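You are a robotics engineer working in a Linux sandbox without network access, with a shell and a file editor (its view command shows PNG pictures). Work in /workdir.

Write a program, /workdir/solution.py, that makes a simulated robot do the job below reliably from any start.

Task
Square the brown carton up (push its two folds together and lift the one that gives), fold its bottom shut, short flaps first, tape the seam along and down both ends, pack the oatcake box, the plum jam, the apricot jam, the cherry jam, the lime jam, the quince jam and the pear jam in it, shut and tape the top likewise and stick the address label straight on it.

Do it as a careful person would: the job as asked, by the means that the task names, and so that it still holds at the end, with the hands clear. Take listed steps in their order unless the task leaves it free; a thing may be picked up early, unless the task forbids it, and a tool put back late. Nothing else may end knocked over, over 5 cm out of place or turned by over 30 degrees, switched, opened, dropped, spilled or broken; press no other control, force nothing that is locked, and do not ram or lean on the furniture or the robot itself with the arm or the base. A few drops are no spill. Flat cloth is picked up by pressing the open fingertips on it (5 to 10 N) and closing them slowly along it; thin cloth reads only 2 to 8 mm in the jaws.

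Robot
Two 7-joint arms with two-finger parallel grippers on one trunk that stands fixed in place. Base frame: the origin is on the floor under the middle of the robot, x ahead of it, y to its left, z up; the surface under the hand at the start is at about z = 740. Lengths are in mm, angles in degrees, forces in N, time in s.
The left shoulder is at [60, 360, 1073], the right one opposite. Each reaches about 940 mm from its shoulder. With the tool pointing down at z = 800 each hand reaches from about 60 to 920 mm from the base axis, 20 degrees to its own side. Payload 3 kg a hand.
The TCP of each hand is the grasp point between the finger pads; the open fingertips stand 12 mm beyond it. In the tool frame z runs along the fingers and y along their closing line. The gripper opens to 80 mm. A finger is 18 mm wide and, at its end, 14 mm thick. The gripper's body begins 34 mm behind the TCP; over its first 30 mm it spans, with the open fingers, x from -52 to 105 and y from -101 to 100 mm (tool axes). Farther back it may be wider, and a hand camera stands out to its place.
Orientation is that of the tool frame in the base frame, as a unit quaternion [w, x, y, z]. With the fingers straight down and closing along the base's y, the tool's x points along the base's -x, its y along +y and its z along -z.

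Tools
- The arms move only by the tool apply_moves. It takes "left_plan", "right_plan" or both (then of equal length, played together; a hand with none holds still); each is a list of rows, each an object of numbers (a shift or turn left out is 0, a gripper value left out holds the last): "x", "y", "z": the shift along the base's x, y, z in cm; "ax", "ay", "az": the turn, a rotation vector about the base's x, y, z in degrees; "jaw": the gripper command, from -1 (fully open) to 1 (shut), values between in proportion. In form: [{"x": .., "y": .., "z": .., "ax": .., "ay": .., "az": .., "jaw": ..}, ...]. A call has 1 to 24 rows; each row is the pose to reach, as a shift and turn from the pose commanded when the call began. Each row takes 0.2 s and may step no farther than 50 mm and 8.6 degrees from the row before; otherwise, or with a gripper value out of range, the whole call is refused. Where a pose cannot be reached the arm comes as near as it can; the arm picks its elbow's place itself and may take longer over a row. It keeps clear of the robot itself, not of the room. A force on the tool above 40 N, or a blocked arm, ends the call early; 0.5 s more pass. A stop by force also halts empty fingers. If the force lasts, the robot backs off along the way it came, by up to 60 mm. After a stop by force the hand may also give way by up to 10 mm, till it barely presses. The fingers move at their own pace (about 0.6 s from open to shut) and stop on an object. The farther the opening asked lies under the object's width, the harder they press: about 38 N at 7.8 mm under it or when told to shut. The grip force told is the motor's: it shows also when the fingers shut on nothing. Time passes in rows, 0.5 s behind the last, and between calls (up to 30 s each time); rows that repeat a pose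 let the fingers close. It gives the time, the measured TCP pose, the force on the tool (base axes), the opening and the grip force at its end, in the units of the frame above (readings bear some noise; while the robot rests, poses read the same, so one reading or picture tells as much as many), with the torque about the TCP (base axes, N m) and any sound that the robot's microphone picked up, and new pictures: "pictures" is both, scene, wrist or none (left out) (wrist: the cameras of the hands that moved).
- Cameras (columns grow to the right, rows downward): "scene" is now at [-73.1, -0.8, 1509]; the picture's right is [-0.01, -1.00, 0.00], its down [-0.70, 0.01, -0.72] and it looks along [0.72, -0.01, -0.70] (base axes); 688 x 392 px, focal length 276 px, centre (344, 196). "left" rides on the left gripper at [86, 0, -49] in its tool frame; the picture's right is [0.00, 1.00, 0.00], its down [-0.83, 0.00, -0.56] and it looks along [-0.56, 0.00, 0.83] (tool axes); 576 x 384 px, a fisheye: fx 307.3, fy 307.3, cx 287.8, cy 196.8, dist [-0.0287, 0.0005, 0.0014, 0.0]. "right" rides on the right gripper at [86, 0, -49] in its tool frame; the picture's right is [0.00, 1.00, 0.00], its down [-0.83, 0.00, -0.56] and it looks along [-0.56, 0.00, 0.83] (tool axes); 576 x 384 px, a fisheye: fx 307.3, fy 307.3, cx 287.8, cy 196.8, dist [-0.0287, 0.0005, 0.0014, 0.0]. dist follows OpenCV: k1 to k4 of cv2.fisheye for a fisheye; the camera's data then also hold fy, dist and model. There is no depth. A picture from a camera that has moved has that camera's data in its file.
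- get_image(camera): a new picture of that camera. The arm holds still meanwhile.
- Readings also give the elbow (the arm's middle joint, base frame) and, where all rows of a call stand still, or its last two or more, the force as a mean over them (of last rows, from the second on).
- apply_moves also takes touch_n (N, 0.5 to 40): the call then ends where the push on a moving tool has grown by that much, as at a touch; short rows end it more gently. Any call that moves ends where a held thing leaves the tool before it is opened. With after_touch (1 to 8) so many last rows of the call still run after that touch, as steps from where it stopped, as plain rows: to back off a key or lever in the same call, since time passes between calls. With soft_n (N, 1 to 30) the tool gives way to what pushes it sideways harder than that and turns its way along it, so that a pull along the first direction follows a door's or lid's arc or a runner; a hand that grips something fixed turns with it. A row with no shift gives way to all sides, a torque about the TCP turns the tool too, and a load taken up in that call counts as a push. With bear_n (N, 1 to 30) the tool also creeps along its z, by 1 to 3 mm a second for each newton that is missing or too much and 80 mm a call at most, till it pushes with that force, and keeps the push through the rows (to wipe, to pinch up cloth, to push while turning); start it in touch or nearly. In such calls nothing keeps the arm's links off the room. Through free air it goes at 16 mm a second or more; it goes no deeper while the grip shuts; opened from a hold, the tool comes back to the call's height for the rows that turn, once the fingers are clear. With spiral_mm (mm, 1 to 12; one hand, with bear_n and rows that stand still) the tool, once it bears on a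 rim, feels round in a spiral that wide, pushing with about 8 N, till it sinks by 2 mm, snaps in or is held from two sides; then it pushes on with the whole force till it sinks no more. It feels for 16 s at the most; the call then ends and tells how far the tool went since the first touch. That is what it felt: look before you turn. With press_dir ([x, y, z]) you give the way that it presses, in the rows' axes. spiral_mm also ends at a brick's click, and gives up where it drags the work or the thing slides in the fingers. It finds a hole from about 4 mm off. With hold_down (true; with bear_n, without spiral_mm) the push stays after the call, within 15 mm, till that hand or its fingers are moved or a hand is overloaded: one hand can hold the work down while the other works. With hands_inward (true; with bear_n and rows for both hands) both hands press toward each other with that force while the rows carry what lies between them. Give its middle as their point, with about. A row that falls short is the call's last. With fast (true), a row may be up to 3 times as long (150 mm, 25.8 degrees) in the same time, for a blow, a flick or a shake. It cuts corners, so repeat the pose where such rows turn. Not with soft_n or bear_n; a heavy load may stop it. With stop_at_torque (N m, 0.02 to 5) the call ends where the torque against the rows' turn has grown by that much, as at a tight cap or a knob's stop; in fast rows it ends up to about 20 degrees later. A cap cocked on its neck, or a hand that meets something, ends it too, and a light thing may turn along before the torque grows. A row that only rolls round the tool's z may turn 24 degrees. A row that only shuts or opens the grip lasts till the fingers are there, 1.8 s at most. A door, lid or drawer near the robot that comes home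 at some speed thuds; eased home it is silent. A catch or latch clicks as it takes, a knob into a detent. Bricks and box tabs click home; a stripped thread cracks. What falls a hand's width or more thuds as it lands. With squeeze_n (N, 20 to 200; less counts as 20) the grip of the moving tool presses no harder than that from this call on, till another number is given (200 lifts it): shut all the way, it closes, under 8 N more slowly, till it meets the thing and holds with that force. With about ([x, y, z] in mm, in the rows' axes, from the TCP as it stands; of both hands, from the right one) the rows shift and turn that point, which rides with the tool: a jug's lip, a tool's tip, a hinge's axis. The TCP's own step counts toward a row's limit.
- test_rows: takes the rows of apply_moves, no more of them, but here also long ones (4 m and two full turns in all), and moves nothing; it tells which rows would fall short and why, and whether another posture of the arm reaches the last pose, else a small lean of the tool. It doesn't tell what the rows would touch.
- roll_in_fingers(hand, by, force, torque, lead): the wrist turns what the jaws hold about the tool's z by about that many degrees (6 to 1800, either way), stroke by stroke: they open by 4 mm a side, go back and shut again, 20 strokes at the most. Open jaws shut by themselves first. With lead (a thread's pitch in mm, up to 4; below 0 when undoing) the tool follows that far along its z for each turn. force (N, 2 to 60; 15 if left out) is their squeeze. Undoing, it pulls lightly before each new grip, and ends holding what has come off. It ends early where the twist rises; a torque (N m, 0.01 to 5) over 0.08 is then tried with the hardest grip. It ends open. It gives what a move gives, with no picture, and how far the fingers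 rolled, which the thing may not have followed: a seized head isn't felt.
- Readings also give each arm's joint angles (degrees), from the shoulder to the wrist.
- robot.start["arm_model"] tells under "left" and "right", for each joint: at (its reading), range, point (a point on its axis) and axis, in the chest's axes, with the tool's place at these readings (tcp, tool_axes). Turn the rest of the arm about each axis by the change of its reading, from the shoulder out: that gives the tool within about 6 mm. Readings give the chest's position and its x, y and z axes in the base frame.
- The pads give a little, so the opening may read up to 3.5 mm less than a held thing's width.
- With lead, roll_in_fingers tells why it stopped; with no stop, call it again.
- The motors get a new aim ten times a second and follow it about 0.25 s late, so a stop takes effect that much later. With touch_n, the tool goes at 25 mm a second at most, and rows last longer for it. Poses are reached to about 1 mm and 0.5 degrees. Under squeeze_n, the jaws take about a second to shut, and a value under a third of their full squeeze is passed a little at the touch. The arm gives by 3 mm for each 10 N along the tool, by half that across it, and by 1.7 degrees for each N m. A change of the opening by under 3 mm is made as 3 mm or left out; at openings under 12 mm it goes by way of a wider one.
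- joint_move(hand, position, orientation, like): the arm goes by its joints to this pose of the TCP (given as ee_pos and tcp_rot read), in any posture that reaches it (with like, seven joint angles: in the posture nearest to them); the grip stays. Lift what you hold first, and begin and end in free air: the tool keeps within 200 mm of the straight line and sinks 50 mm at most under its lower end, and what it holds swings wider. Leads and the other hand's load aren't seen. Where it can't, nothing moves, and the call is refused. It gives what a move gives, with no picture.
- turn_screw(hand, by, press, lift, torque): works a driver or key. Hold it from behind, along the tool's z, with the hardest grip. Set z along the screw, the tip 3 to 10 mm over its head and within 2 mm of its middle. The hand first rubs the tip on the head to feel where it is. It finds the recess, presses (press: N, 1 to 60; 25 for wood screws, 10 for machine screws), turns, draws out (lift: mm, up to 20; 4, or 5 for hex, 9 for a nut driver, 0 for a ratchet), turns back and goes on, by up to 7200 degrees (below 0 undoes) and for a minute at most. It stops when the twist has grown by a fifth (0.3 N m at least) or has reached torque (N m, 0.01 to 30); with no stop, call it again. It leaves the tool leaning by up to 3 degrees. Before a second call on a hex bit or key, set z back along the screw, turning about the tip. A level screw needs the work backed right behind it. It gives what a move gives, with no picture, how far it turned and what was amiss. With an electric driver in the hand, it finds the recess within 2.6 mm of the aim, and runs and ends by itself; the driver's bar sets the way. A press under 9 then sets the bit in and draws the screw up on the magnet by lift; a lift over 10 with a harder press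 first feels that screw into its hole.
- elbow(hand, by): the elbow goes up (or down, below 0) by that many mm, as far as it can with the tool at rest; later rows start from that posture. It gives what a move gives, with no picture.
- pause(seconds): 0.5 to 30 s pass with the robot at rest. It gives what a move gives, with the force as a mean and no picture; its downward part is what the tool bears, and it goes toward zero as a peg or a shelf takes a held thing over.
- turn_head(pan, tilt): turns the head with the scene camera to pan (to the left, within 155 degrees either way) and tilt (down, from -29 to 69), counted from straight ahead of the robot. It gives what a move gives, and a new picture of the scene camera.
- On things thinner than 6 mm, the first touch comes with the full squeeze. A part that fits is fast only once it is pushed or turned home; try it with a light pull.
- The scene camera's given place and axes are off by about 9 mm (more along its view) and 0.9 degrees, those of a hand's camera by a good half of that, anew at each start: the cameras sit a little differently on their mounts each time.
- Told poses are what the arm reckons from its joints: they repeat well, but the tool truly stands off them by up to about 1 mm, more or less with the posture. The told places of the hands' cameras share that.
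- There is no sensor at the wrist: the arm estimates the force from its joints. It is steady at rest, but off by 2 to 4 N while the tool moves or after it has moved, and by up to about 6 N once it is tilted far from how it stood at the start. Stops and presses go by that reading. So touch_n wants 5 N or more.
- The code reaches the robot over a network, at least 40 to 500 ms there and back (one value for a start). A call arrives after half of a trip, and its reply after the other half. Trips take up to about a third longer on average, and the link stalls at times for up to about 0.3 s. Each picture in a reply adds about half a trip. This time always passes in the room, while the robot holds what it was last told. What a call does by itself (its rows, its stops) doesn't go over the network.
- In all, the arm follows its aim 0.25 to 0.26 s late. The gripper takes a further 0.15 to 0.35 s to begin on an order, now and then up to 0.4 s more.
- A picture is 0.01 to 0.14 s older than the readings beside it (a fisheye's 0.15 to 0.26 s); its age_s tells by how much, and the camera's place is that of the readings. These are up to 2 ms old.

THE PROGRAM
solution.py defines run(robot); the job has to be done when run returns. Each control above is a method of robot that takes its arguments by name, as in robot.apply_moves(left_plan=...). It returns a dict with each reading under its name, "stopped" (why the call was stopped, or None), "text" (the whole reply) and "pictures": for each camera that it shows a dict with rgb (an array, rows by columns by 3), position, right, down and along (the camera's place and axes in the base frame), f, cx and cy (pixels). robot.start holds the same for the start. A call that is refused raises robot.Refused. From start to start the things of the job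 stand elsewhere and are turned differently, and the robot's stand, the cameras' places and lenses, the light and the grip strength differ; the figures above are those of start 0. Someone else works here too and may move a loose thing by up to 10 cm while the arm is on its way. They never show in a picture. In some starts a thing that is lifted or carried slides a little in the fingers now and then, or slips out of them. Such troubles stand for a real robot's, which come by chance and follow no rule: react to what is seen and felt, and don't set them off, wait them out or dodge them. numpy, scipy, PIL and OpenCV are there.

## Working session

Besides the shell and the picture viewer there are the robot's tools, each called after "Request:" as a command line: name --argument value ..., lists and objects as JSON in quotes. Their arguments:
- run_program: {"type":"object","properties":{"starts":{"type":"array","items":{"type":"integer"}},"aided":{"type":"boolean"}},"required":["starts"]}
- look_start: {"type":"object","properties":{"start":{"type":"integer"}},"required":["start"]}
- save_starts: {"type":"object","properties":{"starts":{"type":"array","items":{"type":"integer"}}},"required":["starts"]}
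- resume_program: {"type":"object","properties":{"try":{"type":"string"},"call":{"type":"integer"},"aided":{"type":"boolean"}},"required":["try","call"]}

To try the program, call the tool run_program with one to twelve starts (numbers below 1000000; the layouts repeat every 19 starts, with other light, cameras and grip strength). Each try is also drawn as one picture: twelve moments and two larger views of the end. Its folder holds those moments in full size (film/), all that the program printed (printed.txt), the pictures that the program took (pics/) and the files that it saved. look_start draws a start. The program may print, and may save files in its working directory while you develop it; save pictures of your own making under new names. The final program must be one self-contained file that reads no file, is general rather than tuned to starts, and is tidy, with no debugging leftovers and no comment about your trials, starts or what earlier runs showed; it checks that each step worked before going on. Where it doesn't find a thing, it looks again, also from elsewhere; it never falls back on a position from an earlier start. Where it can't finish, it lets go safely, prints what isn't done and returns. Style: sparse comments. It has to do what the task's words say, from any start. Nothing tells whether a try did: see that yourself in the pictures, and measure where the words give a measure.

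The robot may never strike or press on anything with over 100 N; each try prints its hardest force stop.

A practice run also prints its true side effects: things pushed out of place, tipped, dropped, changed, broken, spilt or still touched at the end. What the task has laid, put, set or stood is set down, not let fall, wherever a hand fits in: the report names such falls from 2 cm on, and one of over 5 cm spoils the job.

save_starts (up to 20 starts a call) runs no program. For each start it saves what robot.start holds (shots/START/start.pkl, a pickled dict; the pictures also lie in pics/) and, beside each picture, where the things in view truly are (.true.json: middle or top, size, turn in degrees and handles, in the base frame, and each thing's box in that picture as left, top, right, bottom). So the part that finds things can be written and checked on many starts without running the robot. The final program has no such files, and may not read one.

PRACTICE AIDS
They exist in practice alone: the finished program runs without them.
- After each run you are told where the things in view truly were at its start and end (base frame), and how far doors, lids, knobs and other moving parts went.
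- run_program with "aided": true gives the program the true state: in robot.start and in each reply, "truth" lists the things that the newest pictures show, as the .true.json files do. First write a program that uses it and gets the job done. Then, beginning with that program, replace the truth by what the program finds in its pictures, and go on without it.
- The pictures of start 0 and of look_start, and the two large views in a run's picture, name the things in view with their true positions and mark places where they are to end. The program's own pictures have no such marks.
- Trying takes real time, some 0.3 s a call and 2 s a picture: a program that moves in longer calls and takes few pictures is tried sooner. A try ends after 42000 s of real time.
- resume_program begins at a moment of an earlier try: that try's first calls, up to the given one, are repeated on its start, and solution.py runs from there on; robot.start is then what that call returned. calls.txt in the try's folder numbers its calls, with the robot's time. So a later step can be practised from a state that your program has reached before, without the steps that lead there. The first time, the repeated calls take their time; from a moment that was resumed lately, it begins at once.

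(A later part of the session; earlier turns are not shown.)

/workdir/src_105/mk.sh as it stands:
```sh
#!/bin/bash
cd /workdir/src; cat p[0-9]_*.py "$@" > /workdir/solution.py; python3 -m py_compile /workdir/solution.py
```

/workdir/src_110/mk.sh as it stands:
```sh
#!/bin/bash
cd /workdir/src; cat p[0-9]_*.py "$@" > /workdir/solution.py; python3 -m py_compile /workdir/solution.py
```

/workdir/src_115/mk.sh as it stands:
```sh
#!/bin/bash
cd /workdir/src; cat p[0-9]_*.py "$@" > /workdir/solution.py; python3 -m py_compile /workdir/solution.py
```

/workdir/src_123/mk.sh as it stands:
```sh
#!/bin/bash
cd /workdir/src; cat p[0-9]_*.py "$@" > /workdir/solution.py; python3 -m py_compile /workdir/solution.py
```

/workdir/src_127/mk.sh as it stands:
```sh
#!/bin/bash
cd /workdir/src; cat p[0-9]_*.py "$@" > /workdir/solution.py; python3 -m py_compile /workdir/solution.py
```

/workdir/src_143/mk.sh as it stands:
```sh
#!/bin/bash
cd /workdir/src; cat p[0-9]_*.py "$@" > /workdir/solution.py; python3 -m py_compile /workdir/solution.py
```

```bash
cd /workdir; python3 dev/lg.py 145_start163 248 268 | cut -c1-280
```

```text
249 apply travel:2254>travel:802>play:253 l[709 170 1085]F[-2 -1 2]w0 r[875 -340 1114]F[-1 -1 -5]w22 
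250 apply set_out:813>change_posture:847>play:253 l[709 170 1085]F[-2 -1 2]w0 r[875 -340 1114]F[-1 -1 -5]w22 
250 REFUSED joint_move it found no way there; nothing moved [ 570.  -20. 1220.] [  52.   -8.   -9.  130. -126.   58.  -44.]
250 REFUSED joint_move it found no way there; nothing moved [ 570.  -20. 1220.] [  52.   -8.   -9.  130. -126.   58.  -44.]
250 REFUSED joint_move it found no way there; nothing moved [ 570.  -20. 1220.] [  51.   -8.   -7.  130. -126.   58.  -44.]
250 REFUSED joint_move it found no way there; nothing moved [ 570.  -20. 1220.] [  49.   -8.   -5.  130. -126.   58.  -44.]
250 REFUSED joint_move it found no way there; nothing moved [ 570.  -20. 1220.] [  47.   -8.   -4.  130. -126.   58.  -44.]
251 apply set_out:813>change_posture:847>play:253 l[709 170 1085]F[-2 -1 2]w0 r[875 -340 1114]F[-1 -1 -5]w22 
252 joint set_out:813>change_posture:851>reposture:311 l[710 170 1085]F[-3 -1 3]w0 r[560 -300 1080]F[-2 -1 -4]w22 
253 apply travel:2254>travel:802>play:253 l[710 170 1085]F[-3 -1 4]w0 r[560 -300 1080]F[-2 -1 -5]w22 
254 apply set_out:821>change_posture:842>play:253 l[709 170 1085]F[-3 -2 5]w0 r[603 -237 1162]F[-5 -3 -2]w22 
255 apply set_out:821>change_posture:842>play:253 l[710 170 1085]F[-1 -4 3]w0 r[570 -20 1259]F[-4 -4 -4]w22 
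256 apply set_out:821>change_posture:847>play:253 l[710 170 1085]F[-1 -4 3]w0 r[570 -20 1260]F[-6 -4 -4]w22 
257 joint set_out:821>change_posture:851>reposture:311 l[710 170 1085]F[-2 -4 4]w0 r[570 -20 1260]F[-4 -5 -2]w22 
258 apply travel:2254>travel:802>play:253 l[709 169 1085]F[-3 -2 2]w0 r[570 -20 1219]F[-3 -5 -2]w22 
259 apply handle:1560>get_ready:1890>play:253 l[710 9 1084]F[-2 -2 2]w0 r[570 -20 1220]F[-3 -3 -2]w22 
260 apply handle:1560>get_ready:1891>play:253 l[610 10 1085]F[0 -3 2]w0 r[570 -20 1220]F[-5 -3 -1]w22 
261 apply handle:1560>get_ready:1892>play:253 l[633 199 1085]F[-2 -3 2]w0 r[570 -20 1220]F[-5 -4 -2]w22 
262 apply handle:1560>get_ready:1894>play:253 l[634 200 1085]F[-1 -3 4]w0 r[647 -285 1163]F[-4 -4 -3]w22 
263 apply travel:2254>travel:802>play:253 l[657 110 1066]F[-1 -2 2]w80 r[647 -285 1163]F[-5 -5 -2]w22 
264 apply travel:2254>travel:802>play:253 l[679 32 1050]F[-2 0 1]w80 r[647 -286 1163]F[-3 -4 -2]w22 
265 apply run_tape:1900>play:253 l[678 32 999]F[-2 -1 3]w80 r[647 -285 1163]F[-4 -4 -2]w22 
266 apply run_tape:1901>play:253 l[679 31 944]F[0 0 10]w39 r[647 -285 1163]F[-4 -4 -1]w22 
267 apply run_tape:1903>play:253 l[679 31 944]F[-2 1 9]w39 r[639 -358 974]F[-5 -4 -2]w22 
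268 apply run_tape:1905>play:253 l[679 32 944]F[-1 2 9]w39 r[643 -328 974]F[-6 -10 0]w22 heard: rip
```

```bash
cd /workdir/src; ./mk.sh; cd ..; diff src_143/solution_143.py solution.py; rm -rf src_146; cp -r src src_146; cp solution.py src_146/solution_146.py; for s in 170 171 172 173 174 175 271 177 178 179 180 182; do ls -d runs/*_start$s shots/$s 2>/dev/null; done
```

```text
25a26,29
> class FellShort(Stopped):
>     """An arm did not get as far as it was told."""
> 
> 
265c269
<             raise Stopped('a pose is out of reach')
---
>             raise FellShort('a pose is out of reach')
795,799c799,804
<             ways = {h: self.set_out(h, path, like, detour) for h, path in paths.items()}
<             self.glide({h: way.top for h, way in ways.items() if not way.arc and not len(way.postures)})
<             self.play({h: [(*w, *way.entry[2:]) for w in swing(h, self.aim[h], way.entry)] + paths[h][:1]
<                        for h, way in ways.items()}, step=47, degrees=8)
<             paths = {h: path for h, path in paths.items() if self.margin_along(h, path) < min(8, ways[h].margin - 8)}
---
>             with suppress(FellShort):
>                 ways = {h: self.set_out(h, path, like, detour) for h, path in paths.items()}
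>                 self.glide({h: way.top for h, way in ways.items() if not way.arc and not len(way.postures)})
>                 self.play({h: [(*w, *way.entry[2:]) for w in swing(h, self.aim[h], way.entry)] + paths[h][:1]
>                            for h, way in ways.items()}, step=47, degrees=8)
>                 paths = {h: path for h, path in paths.items() if self.margin_along(h, path) < min(8, ways[h].margin - 8)}
802c807,808
<         require(all(self.margin_along(h, path) > -8 for h, path in paths.items()), 'the arm takes no safe posture', NoWay)
---
>         require(all(norm(self.aim[h][0] - path[0][0]) < 10 and self.margin_along(h, path) > -8 for h, path in paths.items()),
>                 'the arm takes no safe posture', NoWay)
```

Request:
run_program --starts '[170,171,172,173,174,175,271,177,178,179,180,182]'

```text
start 170: the program ran to its end; ended at 1190 s after 524 calls; force stops 0; side effects: none; picture: runs/146_start170/film.png
truly, at the start (base frame, mm): brown carton middle [709.0, 76.0, 742.0], turned -82.0 degrees; oatcake box middle [593.0, 427.0, 770.0], turned 117.0 degrees; brown carton inside top [665.0, 70.0, 828.0], turned -82.0 degrees; plum jam middle [741.0, 314.0, 772.0], turned 152.0 degrees; apricot jam middle [816.0, 455.0, 772.0], turned 134.0 degrees; cherry jam middle [610.0, 269.0, 772.0], turned -159.0 degrees; lime jam middle [604.0, -282.0, 772.0], turned -90.0 degrees; quince jam middle [587.0, -358.0, 772.0], turned -133.0 degrees; pear jam middle [683.0, -286.0, 772.0], turned -107.0 degrees; address label middle [849.0, 312.0, 815.0], turned -93.0 degrees; brown carton back bottom flap middle [640.0, -105.0, 752.0], turned to 0.0 degrees (shut 90.0, open 0.0); brown carton back wall middle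 [733.0, -92.0, 752.0], turned to 178.0 degrees (shut 90.0, open 0.0); brown carton front bottom flap middle [616.0, 64.0, 742.0], turned to 0.0 degrees (shut 90.0, open 0.0); brown carton left bottom flap middle [616.0, 99.0, 749.0], turned to 0.0 degrees (shut 90.0, open 0.0); brown carton back top flap middle [826.0, -79.0, 752.0], turned to 0.0 degrees (shut 90.0, open 0.0); brown carton left wall middle [705.0, 111.0, 749.0], turned to 2.0 degrees (shut 90.0, open 0.0)
truly, at the end (base frame, mm): brown carton middle [708.0, -45.0, 792.0], turned -100.0 degrees; address label middle [667.0, -41.0, 845.0], turned 170.0 degrees; brown carton right top flap middle [609.0, -107.0, 839.0], turned to 89.8 degrees (shut 90.0, open 0.0); brown carton right wall middle [601.0, -150.0, 792.0], turned to 89.9 degrees (shut 90.0, open 0.0); brown carton left top flap middle [636.0, 48.0, 839.0], turned to 89.8 degrees (shut 90.0, open 0.0); brown carton left wall middle [644.0, 90.0, 792.0], turned to 89.9 degrees (shut 90.0, open 0.0); brown carton back top flap middle [579.0, -22.0, 843.0], turned to 90.1 degrees (shut 90.0, open 0.0); brown carton front top flap middle [665.0, -37.0, 843.0], turned to 90.1 degrees (shut 90.0, open 0.0); blue tape gun middle [809.0, -424.0, 769.0], turned 9.0 degrees; brown carton back wall middle [537.0, -14.0, 792.0], turned to 90.1 degrees (shut 90.0, open 0.0); label feeder middle [875.0, 311.0, 777.0], turned -93.0 degrees
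truly, parts that move: brown carton back bottom flap turns from 90 (shut) to 0 (open) degrees: 0 at the start, 0 to 90.2 on the way, 90 at the end; brown carton back wall turns from 90 (shut) to 0 (open) degrees: 178 at the start, 45 to 178 on the way, 90.1 at the end; brown carton front bottom flap turns from 90 (shut) to 0 (open) degrees: 0 at the start, 0 to 90.3 on the way, 90 at the end; brown carton left bottom flap turns from 90 (shut) to 0 (open) degrees: 0 at the start, 0 to 101.7 on the way, 89.7 at the end; brown carton back top flap turns from 90 (shut) to 0 (open) degrees: 0 at the start, -39.4 to 90.2 on the way, 90.1 at the end; brown carton left wall turns from 90 (shut) to 0 (open) degrees: 2 at the start, 2 to 135 on the way, 89.9 at the end; brown carton left top flap turns from 90 (shut) to 0 (open) degrees: 0 at the start, -111.5 to 101.4 on the way, 89.8 at the end; brown carton front top flap turns from 90 (shut) to 0 (open) degrees: 0 at the start, -41.4 to 90.2 on the way, 90.1 at the end
The carton is packed, taped and labelled.

start 171: the program ran to its end; ended at 1330 s after 545 calls; force stops 0; side effects: none; picture: runs/146_start171/film.png
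truly, at the start (base frame, mm): oatcake box middle [719.0, 250.0, 770.0], turned 57.0 degrees; brown carton inside top [675.0, 70.0, 828.0], turned -90.0 degrees; plum jam middle [765.0, 368.0, 772.0], turned 77.0 degrees; apricot jam middle [563.0, 234.0, 772.0], turned 22.0 degrees; cherry jam middle [625.0, 432.0, 772.0], turned -41.0 degrees; lime jam middle [599.0, -341.0, 772.0], turned 100.0 degrees; quince jam middle [593.0, -466.0, 772.0], turned -20.0 degrees; pear jam middle [690.0, -287.0, 772.0], turned -75.0 degrees; address label middle [845.0, 295.0, 815.0], turned -90.0 degrees; brown carton back bottom flap middle [626.0, -100.0, 752.0], turned to 0.0 degrees (shut 90.0, open 0.0); brown carton back wall middle [720.0, -100.0, 752.0], turned to 178.0 degrees (shut 90.0, open 0.0); brown carton back top flap middle [814.0, -100.0, 752.0], turned to 0.0 degrees (shut 90.0, open 0.0); brown carton front bottom flap middle [626.0, 70.0, 742.0], turned to 0.0 degrees (shut 90.0, open 0.0); brown carton left bottom flap middle [630.0, 105.0, 749.0], turned to 0.0 degrees (shut 90.0, open 0.0); brown carton left wall middle [720.0, 105.0, 749.0], turned to 2.0 degrees (shut 90.0, open 0.0); brown carton front top flap middle [814.0, 70.0, 742.0], turned to 0.0 degrees (shut 90.0, open 0.0)
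truly, at the end (base frame, mm): brown carton middle [703.0, -43.0, 792.0], turned -100.0 degrees; address label middle [658.0, -42.0, 845.0], turned 170.0 degrees; brown carton right top flap middle [604.0, -105.0, 839.0], turned to 89.9 degrees (shut 90.0, open 0.0); brown carton right wall middle [596.0, -147.0, 792.0], turned to 89.9 degrees (shut 90.0, open 0.0); brown carton left top flap middle [631.0, 50.0, 839.0], turned to 89.9 degrees (shut 90.0, open 0.0); brown carton left wall middle [639.0, 93.0, 792.0], turned to 89.9 degrees (shut 90.0, open 0.0); brown carton front top flap middle [661.0, -35.0, 843.0], turned to 90.2 degrees (shut 90.0, open 0.0); brown carton back top flap middle [575.0, -20.0, 843.0], turned to 90.2 degrees (shut 90.0, open 0.0); brown carton back wall middle [532.0, -12.0, 792.0], turned to 90.1 degrees (shut 90.0, open 0.0); blue tape gun middle [832.0, -372.0, 769.0], turned 11.0 degrees; label feeder middle [871.0, 295.0, 777.0], turned -90.0 degrees
truly, parts that move: brown carton back bottom flap turns from 90 (shut) to 0 (open) degrees: 0 at the start, 0 to 90.3 on the way, 90 at the end; brown carton back wall turns from 90 (shut) to 0 (open) degrees: 178 at the start, 45.2 to 178 on the way, 90.1 at the end; brown carton back top flap turns from 90 (shut) to 0 (open) degrees: 0 at the start, -38.9 to 90.3 on the way, 90.2 at the end; brown carton front bottom flap turns from 90 (shut) to 0 (open) degrees: 0 at the start, 0 to 90.3 on the way, 90 at the end; brown carton left bottom flap turns from 90 (shut) to 0 (open) degrees: 0 at the start, 0 to 102 on the way, 89.7 at the end; brown carton left wall turns from 90 (shut) to 0 (open) degrees: 2 at the start, 2 to 134.8 on the way, 89.9 at the end; brown carton front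 top flap turns from 90 (shut) to 0 (open) degrees: 0 at the start, -41.1 to 90.3 on the way, 90.2 at the end; brown carton left top flap turns from 90 (shut) to 0 (open) degrees: 0 at the start, -111.3 to 101.8 on the way, 89.9 at the end
The carton is packed, taped and labelled.

start 172: the program ran to its end; ended at 1213 s after 506 calls; force stops 0; side effects: none; picture: runs/146_start172/film.png
truly, at the start (base frame, mm): brown carton middle [706.0, 50.0, 742.0], turned -90.0 degrees; oatcake box middle [757.0, 382.0, 770.0], turned -108.0 degrees; brown carton inside top [661.0, 50.0, 828.0], turned -90.0 degrees; plum jam middle [760.0, 281.0, 772.0], turned -65.0 degrees; apricot jam middle [591.0, 350.0, 772.0], turned -82.0 degrees; cherry jam middle [689.0, 275.0, 772.0], turned 2.0 degrees; lime jam middle [620.0, -370.0, 772.0], turned -77.0 degrees; quince jam middle [569.0, -447.0, 772.0], turned 28.0 degrees; pear jam middle [690.0, -287.0, 772.0], turned -75.0 degrees; address label middle [845.0, 295.0, 815.0], turned -90.0 degrees; brown carton back bottom flap middle [611.0, -119.0, 752.0], turned to 0.0 degrees (shut 90.0, open 0.0); brown carton back wall middle [705.0, -120.0, 752.0], turned to 178.0 degrees (shut 90.0, open 0.0); brown carton back top flap middle [799.0, -120.0, 752.0], turned to 0.0 degrees (shut 90.0, open 0.0); blue tape gun middle [834.0, -371.0, 769.0], turned 10.0 degrees; brown carton front bottom flap middle [612.0, 50.0, 742.0], turned to 0.0 degrees (shut 90.0, open 0.0); brown carton left bottom flap middle [616.0, 86.0, 749.0], turned to 0.0 degrees (shut 90.0, open 0.0)
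truly, at the end (base frame, mm): brown carton middle [709.0, -46.0, 792.0], turned -100.0 degrees; address label middle [668.0, -43.0, 845.0], turned 170.0 degrees; brown carton right top flap middle [609.0, -108.0, 839.0], turned to 89.8 degrees (shut 90.0, open 0.0); brown carton right wall middle [601.0, -150.0, 792.0], turned to 89.9 degrees (shut 90.0, open 0.0); brown carton left top flap middle [637.0, 47.0, 839.0], turned to 89.8 degrees (shut 90.0, open 0.0); brown carton left wall middle [645.0, 90.0, 792.0], turned to 89.9 degrees (shut 90.0, open 0.0); brown carton back top flap middle [580.0, -23.0, 843.0], turned to 90.0 degrees (shut 90.0, open 0.0); brown carton front top flap middle [666.0, -38.0, 843.0], turned to 90.0 degrees (shut 90.0, open 0.0); blue tape gun middle [831.0, -372.0, 769.0], turned 10.0 degrees; brown carton back wall middle [538.0, -15.0, 792.0], turned to 90.1 degrees (shut 90.0, open 0.0); label feeder middle [870.0, 295.0, 777.0], turned -90.0 degrees
truly, parts that move: brown carton back bottom flap turns from 90 (shut) to 0 (open) degrees: 0 at the start, 0 to 90.1 on the way, 90 at the end; brown carton back wall turns from 90 (shut) to 0 (open) degrees: 178 at the start, 45.1 to 178 on the way, 90.1 at the end; brown carton back top flap turns from 90 (shut) to 0 (open) degrees: 0 at the start, -39.1 to 90.1 on the way, 90 at the end; brown carton front bottom flap turns from 90 (shut) to 0 (open) degrees: 0 at the start, 0 to 90.1 on the way, 90 at the end; brown carton left bottom flap turns from 90 (shut) to 0 (open) degrees: 0 at the start, 0 to 101.9 on the way, 89.7 at the end; brown carton left wall turns from 90 (shut) to 0 (open) degrees: 2 at the start, 2 to 134.9 on the way, 89.9 at the end; brown carton left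 top flap turns from 90 (shut) to 0 (open) degrees: 0 at the start, -111.2 to 101.5 on the way, 89.8 at the end; brown carton right bottom flap turns from 90 (shut) to 0 (open) degrees: -0 at the start, -0 to 100.5 on the way, 89.7 at the end
The carton is packed, taped and labelled.

start 173: the program ran to its end; ended at 1362 s after 553 calls; force stops 0; side effects: none; picture: runs/146_start173/film.png
truly, at the start (base frame, mm): brown carton middle [720.0, 70.0, 742.0], turned -90.0 degrees; oatcake box middle [702.0, 441.0, 770.0], turned 43.0 degrees; brown carton inside top [675.0, 70.0, 828.0], turned -90.0 degrees; plum jam middle [598.0, 283.0, 772.0], turned 46.0 degrees; apricot jam middle [742.0, 327.0, 772.0], turned -59.0 degrees; cherry jam middle [753.0, 247.0, 772.0], turned 27.0 degrees; lime jam middle [595.0, -256.0, 772.0], turned 14.0 degrees; quince jam middle [587.0, -429.0, 772.0], turned 86.0 degrees; pear jam middle [690.0, -287.0, 772.0], turned -75.0 degrees; address label middle [845.0, 295.0, 815.0], turned -90.0 degrees; brown carton back bottom flap middle [626.0, -100.0, 752.0], turned to 0.0 degrees (shut 90.0, open 0.0); brown carton back wall middle [720.0, -100.0, 752.0], turned to 178.0 degrees (shut 90.0, open 0.0); brown carton back top flap middle [814.0, -100.0, 752.0], turned to 0.0 degrees (shut 90.0, open 0.0); brown carton front bottom flap middle [626.0, 70.0, 742.0], turned to 0.0 degrees (shut 90.0, open 0.0); brown carton left bottom flap middle [630.0, 105.0, 749.0], turned to 0.0 degrees (shut 90.0, open 0.0); brown carton left wall middle [720.0, 105.0, 749.0], turned to 2.0 degrees (shut 90.0, open 0.0)
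truly, at the end (base frame, mm): brown carton middle [708.0, -44.0, 792.0], turned -100.0 degrees; address label middle [669.0, -35.0, 845.0], turned 170.0 degrees; brown carton right top flap middle [609.0, -106.0, 839.0], turned to 89.9 degrees (shut 90.0, open 0.0); brown carton right wall middle [602.0, -149.0, 792.0], turned to 89.9 degrees (shut 90.0, open 0.0); brown carton left top flap middle [637.0, 49.0, 839.0], turned to 89.9 degrees (shut 90.0, open 0.0); brown carton left wall middle [644.0, 91.0, 792.0], turned to 89.9 degrees (shut 90.0, open 0.0); brown carton back top flap middle [580.0, -21.0, 843.0], turned to 90.2 degrees (shut 90.0, open 0.0); brown carton front top flap middle [666.0, -36.0, 843.0], turned to 90.2 degrees (shut 90.0, open 0.0); brown carton back wall middle [537.0, -14.0, 792.0], turned to 90.1 degrees (shut 90.0, open 0.0); blue tape gun middle [833.0, -369.0, 769.0], turned 10.0 degrees; label feeder middle [871.0, 295.0, 777.0], turned -90.0 degrees
truly, parts that move: brown carton back bottom flap turns from 90 (shut) to 0 (open) degrees: 0 at the start, 0 to 90.3 on the way, 90 at the end; brown carton back wall turns from 90 (shut) to 0 (open) degrees: 178 at the start, 45 to 178 on the way, 90.1 at the end; brown carton back top flap turns from 90 (shut) to 0 (open) degrees: 0 at the start, -38.6 to 90.3 on the way, 90.2 at the end; brown carton front bottom flap turns from 90 (shut) to 0 (open) degrees: 0 at the start, 0 to 90.3 on the way, 90 at the end; brown carton left bottom flap turns from 90 (shut) to 0 (open) degrees: 0 at the start, 0 to 101.8 on the way, 89.7 at the end; brown carton left wall turns from 90 (shut) to 0 (open) degrees: 2 at the start, 2 to 135 on the way, 89.9 at the end; brown carton left top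 flap turns from 90 (shut) to 0 (open) degrees: 0 at the start, -112.6 to 101.9 on the way, 89.9 at the end; brown carton right bottom flap turns from 90 (shut) to 0 (open) degrees: -0 at the start, -0 to 100.9 on the way, 89.7 at the end
The carton is packed, taped and labelled.

start 174: the program ran to its end; ended at 1136 s after 515 calls; force stops 0; side effects: none; picture: runs/146_start174/film.png
truly, at the start (base frame, mm): brown carton middle [689.0, 77.0, 742.0], turned -90.0 degrees; oatcake box middle [792.0, 326.0, 770.0], turned 31.0 degrees; brown carton inside top [644.0, 77.0, 828.0], turned -90.0 degrees; plum jam middle [791.0, 431.0, 772.0], turned -152.0 degrees; apricot jam middle [599.0, 344.0, 772.0], turned -104.0 degrees; cherry jam middle [680.0, 261.0, 772.0], turned 135.0 degrees; lime jam middle [598.0, -289.0, 772.0], turned -91.0 degrees; quince jam middle [630.0, -396.0, 772.0], turned -7.0 degrees; pear jam middle [684.0, -254.0, 772.0], turned -79.0 degrees; address label middle [940.0, 268.0, 815.0], turned -81.0 degrees; brown carton back wall middle [689.0, -93.0, 752.0], turned to 178.0 degrees (shut 90.0, open 0.0); brown carton back bottom flap middle [595.0, -93.0, 752.0], turned to 0.0 degrees (shut 90.0, open 0.0); brown carton back top flap middle [783.0, -92.0, 752.0], turned to 0.0 degrees (shut 90.0, open 0.0); brown carton left bottom flap middle [598.0, 112.0, 749.0], turned to 0.0 degrees (shut 90.0, open 0.0); brown carton left wall middle [688.0, 112.0, 749.0], turned to 2.0 degrees (shut 90.0, open 0.0); brown carton front bottom flap middle [595.0, 77.0, 742.0], turned to 0.0 degrees (shut 90.0, open 0.0)
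truly, at the end (base frame, mm): brown carton middle [709.0, -44.0, 792.0], turned -100.0 degrees; address label middle [667.0, -40.0, 845.0], turned 170.0 degrees; brown carton right top flap middle [610.0, -107.0, 839.0], turned to 89.8 degrees (shut 90.0, open 0.0); brown carton right wall middle [603.0, -149.0, 792.0], turned to 89.9 degrees (shut 90.0, open 0.0); brown carton left top flap middle [638.0, 48.0, 839.0], turned to 89.8 degrees (shut 90.0, open 0.0); brown carton left wall middle [645.0, 91.0, 792.0], turned to 89.9 degrees (shut 90.0, open 0.0); brown carton back top flap middle [581.0, -22.0, 843.0], turned to 90.1 degrees (shut 90.0, open 0.0); brown carton front top flap middle [667.0, -37.0, 843.0], turned to 90.1 degrees (shut 90.0, open 0.0); brown carton back wall middle [538.0, -14.0, 792.0], turned to 90.1 degrees (shut 90.0, open 0.0); blue tape gun middle [860.0, -355.0, 769.0], turned 0.0 degrees
truly, parts that move: brown carton back wall turns from 90 (shut) to 0 (open) degrees: 178 at the start, 45 to 178 on the way, 90.1 at the end; brown carton back bottom flap turns from 90 (shut) to 0 (open) degrees: 0 at the start, 0 to 90.1 on the way, 90 at the end; brown carton back top flap turns from 90 (shut) to 0 (open) degrees: 0 at the start, -40.3 to 90.2 on the way, 90.1 at the end; brown carton left bottom flap turns from 90 (shut) to 0 (open) degrees: 0 at the start, 0 to 101.4 on the way, 89.7 at the end; brown carton left wall turns from 90 (shut) to 0 (open) degrees: 2 at the start, 2 to 135 on the way, 89.9 at the end; brown carton front bottom flap turns from 90 (shut) to 0 (open) degrees: 0 at the start, 0 to 90.1 on the way, 90 at the end; brown carton left top flap turns from 90 (shut) to 0 (open) degrees: 0 at the start,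 -111.4 to 101.3 on the way, 89.8 at the end; brown carton right bottom flap turns from 90 (shut) to 0 (open) degrees: -0 at the start, -0 to 100.8 on the way, 89.7 at the end
The carton is packed, taped and labelled.

start 175: the program ran to its end; ended at 1251 s after 517 calls; force stops 0; side effects: none; picture: runs/146_start175/film.png
truly, at the start (base frame, mm): oatcake box middle [757.0, 282.0, 770.0], turned -168.0 degrees; brown carton inside top [675.0, 120.0, 828.0], turned -90.0 degrees; plum jam middle [640.0, 406.0, 772.0], turned 178.0 degrees; apricot jam middle [551.0, 382.0, 772.0], turned 174.0 degrees; cherry jam middle [608.0, 544.0, 772.0], turned 68.0 degrees; lime jam middle [584.0, -193.0, 772.0], turned 36.0 degrees; quince jam middle [609.0, -327.0, 772.0], turned -90.0 degrees; pear jam middle [786.0, -193.0, 772.0], turned -55.0 degrees; address label middle [825.0, 400.0, 815.0], turned -84.0 degrees; brown carton back bottom flap middle [626.0, -50.0, 752.0], turned to 0.0 degrees (shut 90.0, open 0.0); brown carton back wall middle [720.0, -50.0, 752.0], turned to 178.0 degrees (shut 90.0, open 0.0); brown carton front bottom flap middle [626.0, 120.0, 742.0], turned to 0.0 degrees (shut 90.0, open 0.0); brown carton back top flap middle [814.0, -50.0, 752.0], turned to 0.0 degrees (shut 90.0, open 0.0); brown carton left bottom flap middle [630.0, 155.0, 749.0], turned to 0.0 degrees (shut 90.0, open 0.0); brown carton left wall middle [720.0, 155.0, 749.0], turned to 2.0 degrees (shut 90.0, open 0.0)
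truly, at the end (base frame, mm): brown carton middle [704.0, -40.0, 792.0], turned -100.0 degrees; address label middle [661.0, -39.0, 845.0], turned 170.0 degrees; brown carton right top flap middle [605.0, -103.0, 839.0], turned to 89.8 degrees (shut 90.0, open 0.0); brown carton right wall middle [597.0, -145.0, 792.0], turned to 89.9 degrees (shut 90.0, open 0.0); brown carton back top flap middle [575.0, -18.0, 843.0], turned to 90.0 degrees (shut 90.0, open 0.0); brown carton front top flap middle [661.0, -33.0, 843.0], turned to 90.1 degrees (shut 90.0, open 0.0); brown carton left wall middle [639.0, 95.0, 792.0], turned to 89.9 degrees (shut 90.0, open 0.0); brown carton left top flap middle [632.0, 52.0, 839.0], turned to 89.8 degrees (shut 90.0, open 0.0); brown carton back wall middle [533.0, -10.0, 792.0], turned to 90.1 degrees (shut 90.0, open 0.0); label feeder middle [850.0, 402.0, 777.0], turned -84.0 degrees; blue tape gun middle [849.0, -349.0, 769.0], turned 15.0 degrees
truly, parts that move: brown carton back bottom flap turns from 90 (shut) to 0 (open) degrees: 0 at the start, 0 to 90.3 on the way, 90 at the end; brown carton back wall turns from 90 (shut) to 0 (open) degrees: 178 at the start, 45 to 178 on the way, 90.1 at the end; brown carton front bottom flap turns from 90 (shut) to 0 (open) degrees: 0 at the start, 0 to 90.3 on the way, 90 at the end; brown carton back top flap turns from 90 (shut) to 0 (open) degrees: 0 at the start, -39 to 90.1 on the way, 90 at the end; brown carton left bottom flap turns from 90 (shut) to 0 (open) degrees: 0 at the start, 0 to 101.1 on the way, 89.7 at the end; brown carton left wall turns from 90 (shut) to 0 (open) degrees: 2 at the start, 2 to 135 on the way, 89.9 at the end; brown carton left top flap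 turns from 90 (shut) to 0 (open) degrees: 0 at the start, -111.9 to 101.7 on the way, 89.8 at the end; brown carton front top flap turns from 90 (shut) to 0 (open) degrees: 0 at the start, -41.2 to 90.1 on the way, 90.1 at the end
The carton is packed, taped and labelled.

start 271: the program ran to its end; ended at 1823 s after 850 calls; force stops 0; side effects: none; picture: runs/146_start271/film.png
truly, at the start (base frame, mm): brown carton middle [592.0, 568.0, 742.0], turned -50.0 degrees; oatcake box middle [323.0, 628.0, 770.0], turned 107.0 degrees; brown carton inside top [558.0, 540.0, 828.0], turned -50.0 degrees; plum jam middle [411.0, 362.0, 772.0], turned -14.0 degrees; apricot jam middle [291.0, 507.0, 772.0], turned 135.0 degrees; cherry jam middle [255.0, 766.0, 772.0], turned 53.0 degrees; lime jam middle [709.0, 136.0, 772.0], turned 39.0 degrees; quince jam middle [807.0, 29.0, 772.0], turned 22.0 degrees; pear jam middle [735.0, 278.0, 772.0], turned -35.0 degrees; address label middle [444.0, 736.0, 815.0], turned -50.0 degrees; brown carton left bottom flap middle [500.0, 538.0, 749.0], turned to 0.0 degrees (shut 90.0, open 0.0); brown carton front bottom flap middle [520.0, 508.0, 742.0], turned to 0.0 degrees (shut 90.0, open 0.0); label feeder middle [464.0, 753.0, 777.0], turned -50.0 degrees; brown carton left wall middle [570.0, 595.0, 749.0], turned to 2.0 degrees (shut 90.0, open 0.0); brown carton left top flap middle [639.0, 653.0, 749.0], turned to 0.0 degrees (shut 90.0, open 0.0); brown carton front top flap middle [664.0, 628.0, 742.0], turned to 0.0 degrees (shut 90.0, open 0.0)
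truly, at the end (base frame, mm): brown carton middle [513.0, 256.0, 792.0], turned 128.0 degrees; address label middle [549.0, 281.0, 845.0], turned -141.0 degrees; brown carton left top flap middle [630.0, 248.0, 839.0], turned to 89.9 degrees (shut 90.0, open 0.0); brown carton left wall middle [657.0, 214.0, 792.0], turned to 89.9 degrees (shut 90.0, open 0.0); brown carton front top flap middle [547.0, 283.0, 843.0], turned to 90.2 degrees (shut 90.0, open 0.0); brown carton back top flap middle [616.0, 337.0, 843.0], turned to 90.2 degrees (shut 90.0, open 0.0); label feeder middle [464.0, 753.0, 777.0], turned -50.0 degrees; brown carton right wall middle [506.0, 406.0, 792.0], turned to 89.9 degrees (shut 90.0, open 0.0); brown carton right top flap middle [533.0, 372.0, 839.0], turned to 89.9 degrees (shut 90.0, open 0.0); brown carton back wall middle [650.0, 364.0, 792.0], turned to 90.1 degrees (shut 90.0, open 0.0)
truly, parts that move: brown carton left bottom flap turns from 90 (shut) to 0 (open) degrees: 0 at the start, 0 to 100.6 on the way, 89.7 at the end; brown carton front bottom flap turns from 90 (shut) to 0 (open) degrees: 0 at the start, 0 to 90.1 on the way, 90 at the end; brown carton left wall turns from 90 (shut) to 0 (open) degrees: 2 at the start, 2 to 135 on the way, 89.9 at the end; brown carton left top flap turns from 90 (shut) to 0 (open) degrees: 0 at the start, -111.7 to 101 on the way, 89.9 at the end; brown carton front top flap turns from 90 (shut) to 0 (open) degrees: 0 at the start, -40.8 to 90.3 on the way, 90.2 at the end; brown carton right bottom flap turns from 90 (shut) to 0 (open) degrees: -0 at the start, -0.1 to 101.5 on the way, 89.7 at the end; brown carton back bottom flap turns from 90 (shut) to 0 (open) degrees: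 0 at the start, 0 to 90 on the way, 90 at the end; brown carton right wall turns from 90 (shut) to 0 (open) degrees: 2 at the start, 2 to 135 on the way, 89.9 at the end
The carton is packed, taped and labelled.

start 177: the program ran to its end; ended at 1138 s after 524 calls; force stops 0; side effects: none; picture: runs/146_start177/film.png
truly, at the start (base frame, mm): brown carton middle [720.0, 70.0, 742.0], turned -90.0 degrees; oatcake box middle [779.0, 420.0, 770.0], turned -142.0 degrees; brown carton inside top [675.0, 70.0, 828.0], turned -90.0 degrees; plum jam middle [603.0, 416.0, 772.0], turned 20.0 degrees; apricot jam middle [761.0, 245.0, 772.0], turned -80.0 degrees; cherry jam middle [673.0, 249.0, 772.0], turned -169.0 degrees; lime jam middle [611.0, -329.0, 772.0], turned 79.0 degrees; quince jam middle [556.0, -448.0, 772.0], turned 168.0 degrees; pear jam middle [690.0, -287.0, 772.0], turned -75.0 degrees; address label middle [845.0, 295.0, 815.0], turned -90.0 degrees; brown carton right bottom flap middle [630.0, -135.0, 745.0], turned to -0.0 degrees (shut 90.0, open 0.0); brown carton back bottom flap middle [626.0, -100.0, 752.0], turned to 0.0 degrees (shut 90.0, open 0.0); brown carton back wall middle [720.0, -100.0, 752.0], turned to 178.0 degrees (shut 90.0, open 0.0); brown carton left bottom flap middle [630.0, 105.0, 749.0], turned to 0.0 degrees (shut 90.0, open 0.0); brown carton back top flap middle [814.0, -100.0, 752.0], turned to 0.0 degrees (shut 90.0, open 0.0); brown carton front bottom flap middle [626.0, 70.0, 742.0], turned to 0.0 degrees (shut 90.0, open 0.0)
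truly, at the end (base frame, mm): brown carton middle [704.0, -43.0, 792.0], turned -100.0 degrees; address label middle [664.0, -41.0, 845.0], turned 170.0 degrees; brown carton right top flap middle [605.0, -105.0, 839.0], turned to 89.9 degrees (shut 90.0, open 0.0); brown carton right wall middle [597.0, -147.0, 792.0], turned to 89.9 degrees (shut 90.0, open 0.0); brown carton left top flap middle [632.0, 50.0, 839.0], turned to 89.9 degrees (shut 90.0, open 0.0); brown carton left wall middle [640.0, 93.0, 792.0], turned to 89.9 degrees (shut 90.0, open 0.0); brown carton back top flap middle [575.0, -20.0, 843.0], turned to 90.2 degrees (shut 90.0, open 0.0); brown carton front top flap middle [661.0, -35.0, 843.0], turned to 90.2 degrees (shut 90.0, open 0.0); brown carton back wall middle [533.0, -12.0, 792.0], turned to 90.1 degrees (shut 90.0, open 0.0); label feeder middle [871.0, 295.0, 777.0], turned -90.0 degrees; blue tape gun middle [832.0, -371.0, 769.0], turned 10.0 degrees
truly, parts that move: brown carton right bottom flap turns from 90 (shut) to 0 (open) degrees: -0 at the start, -0 to 100.8 on the way, 89.7 at the end; brown carton back bottom flap turns from 90 (shut) to 0 (open) degrees: 0 at the start, 0 to 90.1 on the way, 90 at the end; brown carton back wall turns from 90 (shut) to 0 (open) degrees: 178 at the start, 45.3 to 178 on the way, 90.1 at the end; brown carton left bottom flap turns from 90 (shut) to 0 (open) degrees: 0 at the start, 0 to 101.7 on the way, 89.7 at the end; brown carton back top flap turns from 90 (shut) to 0 (open) degrees: 0 at the start, -39.7 to 90.3 on the way, 90.2 at the end; brown carton front bottom flap turns from 90 (shut) to 0 (open) degrees: 0 at the start, 0 to 90.2 on the way, 90 at the end; brown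 carton left wall turns from 90 (shut) to 0 (open) degrees: 2 at the start, 2 to 134.7 on the way, 89.9 at the end; brown carton left top flap turns from 90 (shut) to 0 (open) degrees: 0 at the start, -111.6 to 101.9 on the way, 89.9 at the end
The carton is packed, taped and labelled.

start 178: the program ran to its end; ended at 1107 s after 506 calls; force stops 0; side effects: none; picture: runs/146_start178/film.png
truly, at the start (base frame, mm): brown carton middle [706.0, 61.0, 742.0], turned -92.0 degrees; oatcake box middle [751.0, 294.0, 770.0], turned 87.0 degrees; brown carton inside top [661.0, 62.0, 828.0], turned -92.0 degrees; plum jam middle [617.0, 341.0, 772.0], turned 11.0 degrees; apricot jam middle [612.0, 468.0, 772.0], turned 172.0 degrees; cherry jam middle [640.0, 241.0, 772.0], turned 33.0 degrees; lime jam middle [604.0, -287.0, 772.0], turned -53.0 degrees; quince jam middle [634.0, -403.0, 772.0], turned 3.0 degrees; pear jam middle [792.0, -257.0, 772.0], turned -75.0 degrees; address label middle [892.0, 294.0, 815.0], turned -61.0 degrees; brown carton back bottom flap middle [607.0, -106.0, 752.0], turned to 0.0 degrees (shut 90.0, open 0.0); brown carton back wall middle [701.0, -109.0, 752.0], turned to 178.0 degrees (shut 90.0, open 0.0); brown carton left bottom flap middle [617.0, 99.0, 749.0], turned to 0.0 degrees (shut 90.0, open 0.0); brown carton back top flap middle [794.0, -112.0, 752.0], turned to 0.0 degrees (shut 90.0, open 0.0); brown carton front bottom flap middle [612.0, 64.0, 742.0], turned to 0.0 degrees (shut 90.0, open 0.0); brown carton left wall middle [707.0, 96.0, 749.0], turned to 2.0 degrees (shut 90.0, open 0.0)
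truly, at the end (base frame, mm): brown carton middle [709.0, -44.0, 792.0], turned -100.0 degrees; address label middle [664.0, -43.0, 845.0], turned 170.0 degrees; brown carton right top flap middle [609.0, -106.0, 839.0], turned to 89.8 degrees (shut 90.0, open 0.0); brown carton right wall middle [602.0, -149.0, 792.0], turned to 89.9 degrees (shut 90.0, open 0.0); brown carton left top flap middle [637.0, 49.0, 839.0], turned to 89.8 degrees (shut 90.0, open 0.0); brown carton left wall middle [644.0, 91.0, 792.0], turned to 89.9 degrees (shut 90.0, open 0.0); brown carton back top flap middle [580.0, -21.0, 843.0], turned to 90.0 degrees (shut 90.0, open 0.0); brown carton front top flap middle [666.0, -36.0, 843.0], turned to 90.0 degrees (shut 90.0, open 0.0); brown carton back wall middle [538.0, -14.0, 792.0], turned to 90.1 degrees (shut 90.0, open 0.0); label feeder middle [914.0, 307.0, 777.0], turned -61.0 degrees; blue tape gun middle [883.0, -382.0, 769.0], turned -7.0 degrees
truly, parts that move: brown carton back bottom flap turns from 90 (shut) to 0 (open) degrees: 0 at the start, 0 to 90.2 on the way, 90 at the end; brown carton back wall turns from 90 (shut) to 0 (open) degrees: 178 at the start, 45 to 178 on the way, 90.1 at the end; brown carton left bottom flap turns from 90 (shut) to 0 (open) degrees: 0 at the start, 0 to 101.4 on the way, 89.7 at the end; brown carton back top flap turns from 90 (shut) to 0 (open) degrees: 0 at the start, -39.8 to 90.2 on the way, 90 at the end; brown carton front bottom flap turns from 90 (shut) to 0 (open) degrees: 0 at the start, 0 to 90.2 on the way, 90 at the end; brown carton left wall turns from 90 (shut) to 0 (open) degrees: 2 at the start, 2 to 135 on the way, 89.9 at the end; brown carton right bottom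 flap turns from 90 (shut) to 0 (open) degrees: -0 at the start, -0 to 100.8 on the way, 89.7 at the end; brown carton left top flap turns from 90 (shut) to 0 (open) degrees: 0 at the start, -110.9 to 101.5 on the way, 89.8 at the end
The carton is packed, taped and labelled.

start 179: the program ran to its end; ended at 1341 s after 567 calls; force stops 0; side effects: none; picture: runs/146_start179/film.png
truly, at the start (base frame, mm): oatcake box middle [715.0, 450.0, 770.0], turned -6.0 degrees; brown carton inside top [675.0, 170.0, 828.0], turned -90.0 degrees; plum jam middle [703.0, 516.0, 772.0], turned -88.0 degrees; apricot jam middle [584.0, 451.0, 772.0], turned 3.0 degrees; cherry jam middle [720.0, 356.0, 772.0], turned -169.0 degrees; lime jam middle [598.0, -366.0, 772.0], turned -56.0 degrees; quince jam middle [588.0, -277.0, 772.0], turned -41.0 degrees; pear jam middle [690.0, -187.0, 772.0], turned -75.0 degrees; address label middle [845.0, 395.0, 815.0], turned -90.0 degrees; brown carton right bottom flap middle [630.0, -35.0, 745.0], turned to -0.0 degrees (shut 90.0, open 0.0); brown carton back bottom flap middle [626.0, 0.0, 752.0], turned to 0.0 degrees (shut 90.0, open 0.0); brown carton back wall middle [720.0, 0.0, 752.0], turned to 178.0 degrees (shut 90.0, open 0.0); brown carton left bottom flap middle [630.0, 205.0, 749.0], turned to 0.0 degrees (shut 90.0, open 0.0); brown carton front bottom flap middle [626.0, 170.0, 742.0], turned to 0.0 degrees (shut 90.0, open 0.0)
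truly, at the end (base frame, mm): brown carton middle [709.0, -45.0, 792.0], turned -100.0 degrees; address label middle [667.0, -41.0, 845.0], turned 170.0 degrees; brown carton right top flap middle [610.0, -108.0, 839.0], turned to 89.9 degrees (shut 90.0, open 0.0); brown carton right wall middle [603.0, -151.0, 792.0], turned to 89.9 degrees (shut 90.0, open 0.0); brown carton back top flap middle [580.0, -23.0, 843.0], turned to 90.2 degrees (shut 90.0, open 0.0); brown carton front top flap middle [666.0, -38.0, 843.0], turned to 90.2 degrees (shut 90.0, open 0.0); brown carton back wall middle [538.0, -16.0, 792.0], turned to 90.1 degrees (shut 90.0, open 0.0); brown carton left top flap middle [637.0, 47.0, 839.0], turned to 89.9 degrees (shut 90.0, open 0.0); blue tape gun middle [831.0, -270.0, 769.0], turned 11.0 degrees; brown carton left wall middle [644.0, 90.0, 792.0], turned to 89.9 degrees (shut 90.0, open 0.0); label feeder middle [871.0, 395.0, 777.0], turned -90.0 degrees
truly, parts that move: brown carton right bottom flap turns from 90 (shut) to 0 (open) degrees: -0 at the start, -0 to 100.8 on the way, 89.8 at the end; brown carton back bottom flap turns from 90 (shut) to 0 (open) degrees: 0 at the start, 0 to 90.3 on the way, 90 at the end; brown carton back wall turns from 90 (shut) to 0 (open) degrees: 178 at the start, 45 to 178 on the way, 90.1 at the end; brown carton left bottom flap turns from 90 (shut) to 0 (open) degrees: 0 at the start, 0 to 101.2 on the way, 89.7 at the end; brown carton front bottom flap turns from 90 (shut) to 0 (open) degrees: 0 at the start, 0 to 90.3 on the way, 90 at the end; brown carton left wall turns from 90 (shut) to 0 (open) degrees: 2 at the start, 2 to 135 on the way, 89.9 at the end; brown carton left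 top flap turns from 90 (shut) to 0 (open) degrees: 0 at the start, -111.7 to 101.3 on the way, 89.9 at the end; brown carton right wall turns from 90 (shut) to 0 (open) degrees: 2 at the start, 2 to 135 on the way, 89.9 at the end
The carton is packed, taped and labelled.

start 180: the program ran to its end; ended at 1163 s after 526 calls; force stops 0; side effects: none; picture: runs/146_start180/film.png
truly, at the start (base frame, mm): brown carton middle [720.0, 70.0, 742.0], turned -90.0 degrees; oatcake box middle [659.0, 442.0, 770.0], turned 43.0 degrees; brown carton inside top [675.0, 70.0, 828.0], turned -90.0 degrees; plum jam middle [613.0, 284.0, 772.0], turned -103.0 degrees; apricot jam middle [559.0, 390.0, 772.0], turned -67.0 degrees; cherry jam middle [690.0, 257.0, 772.0], turned -75.0 degrees; lime jam middle [605.0, -287.0, 772.0], turned -82.0 degrees; quince jam middle [577.0, -427.0, 772.0], turned -133.0 degrees; pear jam middle [690.0, -287.0, 772.0], turned -75.0 degrees; address label middle [845.0, 295.0, 815.0], turned -90.0 degrees; brown carton back bottom flap middle [626.0, -100.0, 752.0], turned to 0.0 degrees (shut 90.0, open 0.0); brown carton back wall middle [720.0, -100.0, 752.0], turned to 178.0 degrees (shut 90.0, open 0.0); brown carton front bottom flap middle [626.0, 70.0, 742.0], turned to 0.0 degrees (shut 90.0, open 0.0); brown carton left bottom flap middle [630.0, 105.0, 749.0], turned to 0.0 degrees (shut 90.0, open 0.0); brown carton back top flap middle [814.0, -100.0, 752.0], turned to 0.0 degrees (shut 90.0, open 0.0); brown carton left wall middle [720.0, 105.0, 749.0], turned to 2.0 degrees (shut 90.0, open 0.0)
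truly, at the end (base frame, mm): brown carton middle [708.0, -44.0, 792.0], turned -100.0 degrees; address label middle [667.0, -36.0, 845.0], turned 169.0 degrees; brown carton right top flap middle [609.0, -107.0, 839.0], turned to 89.9 degrees (shut 90.0, open 0.0); brown carton right wall middle [602.0, -150.0, 792.0], turned to 89.9 degrees (shut 90.0, open 0.0); brown carton left top flap middle [636.0, 48.0, 839.0], turned to 89.9 degrees (shut 90.0, open 0.0); brown carton left wall middle [643.0, 90.0, 792.0], turned to 89.9 degrees (shut 90.0, open 0.0); brown carton back top flap middle [580.0, -22.0, 843.0], turned to 90.2 degrees (shut 90.0, open 0.0); brown carton front top flap middle [666.0, -37.0, 843.0], turned to 90.2 degrees (shut 90.0, open 0.0); brown carton back wall middle [537.0, -15.0, 792.0], turned to 90.1 degrees (shut 90.0, open 0.0); blue tape gun middle [835.0, -370.0, 769.0], turned 10.0 degrees; label feeder middle [871.0, 295.0, 777.0], turned -90.0 degrees
truly, parts that move: brown carton back bottom flap turns from 90 (shut) to 0 (open) degrees: 0 at the start, 0 to 90.2 on the way, 90 at the end; brown carton back wall turns from 90 (shut) to 0 (open) degrees: 178 at the start, 45 to 178 on the way, 90.1 at the end; brown carton front bottom flap turns from 90 (shut) to 0 (open) degrees: 0 at the start, 0 to 90.2 on the way, 90 at the end; brown carton left bottom flap turns from 90 (shut) to 0 (open) degrees: 0 at the start, 0 to 101.9 on the way, 89.7 at the end; brown carton back top flap turns from 90 (shut) to 0 (open) degrees: 0 at the start, -38.4 to 90.3 on the way, 90.2 at the end; brown carton left wall turns from 90 (shut) to 0 (open) degrees: 2 at the start, 2 to 135 on the way, 89.9 at the end; brown carton left top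 flap turns from 90 (shut) to 0 (open) degrees: 0 at the start, -112.1 to 101.4 on the way, 89.9 at the end; brown carton right bottom flap turns from 90 (shut) to 0 (open) degrees: -0 at the start, -0 to 100.6 on the way, 89.8 at the end
The carton is packed, taped and labelled.

start 182: the program ran to its end; ended at 1280 s after 610 calls; force stops 0; side effects: none; picture: runs/146_start182/film.png
truly, at the start (base frame, mm): oatcake box middle [666.0, 417.0, 770.0], turned -14.0 degrees; brown carton inside top [665.0, 195.0, 828.0], turned -93.0 degrees; plum jam middle [776.0, 540.0, 772.0], turned 118.0 degrees; apricot jam middle [664.0, 530.0, 772.0], turned -15.0 degrees; cherry jam middle [787.0, 362.0, 772.0], turned 86.0 degrees; lime jam middle [650.0, -210.0, 772.0], turned -99.0 degrees; quince jam middle [644.0, -322.0, 772.0], turned -120.0 degrees; pear jam middle [732.0, -204.0, 772.0], turned -72.0 degrees; address label middle [931.0, 382.0, 815.0], turned -84.0 degrees; brown carton right bottom flap middle [609.0, -8.0, 745.0], turned to -0.0 degrees (shut 90.0, open 0.0); brown carton back bottom flap middle [607.0, 28.0, 752.0], turned to 0.0 degrees (shut 90.0, open 0.0); brown carton back wall middle [700.0, 23.0, 752.0], turned to 178.0 degrees (shut 90.0, open 0.0); brown carton left bottom flap middle [622.0, 232.0, 749.0], turned to 0.0 degrees (shut 90.0, open 0.0); brown carton front bottom flap middle [616.0, 197.0, 742.0], turned to 0.0 degrees (shut 90.0, open 0.0); brown carton back top flap middle [794.0, 18.0, 752.0], turned to 0.0 degrees (shut 90.0, open 0.0); brown carton left wall middle [711.0, 227.0, 749.0], turned to 2.0 degrees (shut 90.0, open 0.0)
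truly, at the end (base frame, mm): brown carton middle [760.0, -57.0, 792.0], turned -98.0 degrees; address label middle [716.0, -50.0, 845.0], turned 173.0 degrees; brown carton right top flap middle [663.0, -124.0, 839.0], turned to 89.7 degrees (shut 90.0, open 0.0); brown carton right wall middle [657.0, -166.0, 792.0], turned to 89.9 degrees (shut 90.0, open 0.0); brown carton back top flap middle [630.0, -40.0, 843.0], turned to 90.0 degrees (shut 90.0, open 0.0); brown carton front top flap middle [717.0, -51.0, 843.0], turned to 89.9 degrees (shut 90.0, open 0.0); brown carton back wall middle [588.0, -34.0, 792.0], turned to 90.1 degrees (shut 90.0, open 0.0); brown carton left top flap middle [684.0, 32.0, 839.0], turned to 89.7 degrees (shut 90.0, open 0.0); brown carton left wall middle [690.0, 75.0, 792.0], turned to 89.9 degrees (shut 90.0, open 0.0); blue tape gun middle [921.0, -304.0, 769.0], turned 22.0 degrees; label feeder middle [956.0, 385.0, 777.0], turned -84.0 degrees
truly, parts that move: brown carton right bottom flap turns from 90 (shut) to 0 (open) degrees: -0 at the start, -0 to 100.7 on the way, 89.7 at the end; brown carton back bottom flap turns from 90 (shut) to 0 (open) degrees: 0 at the start, 0 to 90.1 on the way, 90 at the end; brown carton back wall turns from 90 (shut) to 0 (open) degrees: 178 at the start, 45 to 178 on the way, 90.1 at the end; brown carton left bottom flap turns from 90 (shut) to 0 (open) degrees: 0 at the start, 0 to 101.3 on the way, 89.7 at the end; brown carton front bottom flap turns from 90 (shut) to 0 (open) degrees: 0 at the start, 0 to 90.1 on the way, 90 at the end; brown carton back top flap turns from 90 (shut) to 0 (open) degrees: 0 at the start, -40.8 to 90.1 on the way, 90 at the end; brown carton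 left wall turns from 90 (shut) to 0 (open) degrees: 2 at the start, 2 to 135 on the way, 89.9 at the end; brown carton left top flap turns from 90 (shut) to 0 (open) degrees: 0 at the start, -111.9 to 101.5 on the way, 89.7 at the end
The carton is packed, taped and labelled.
```

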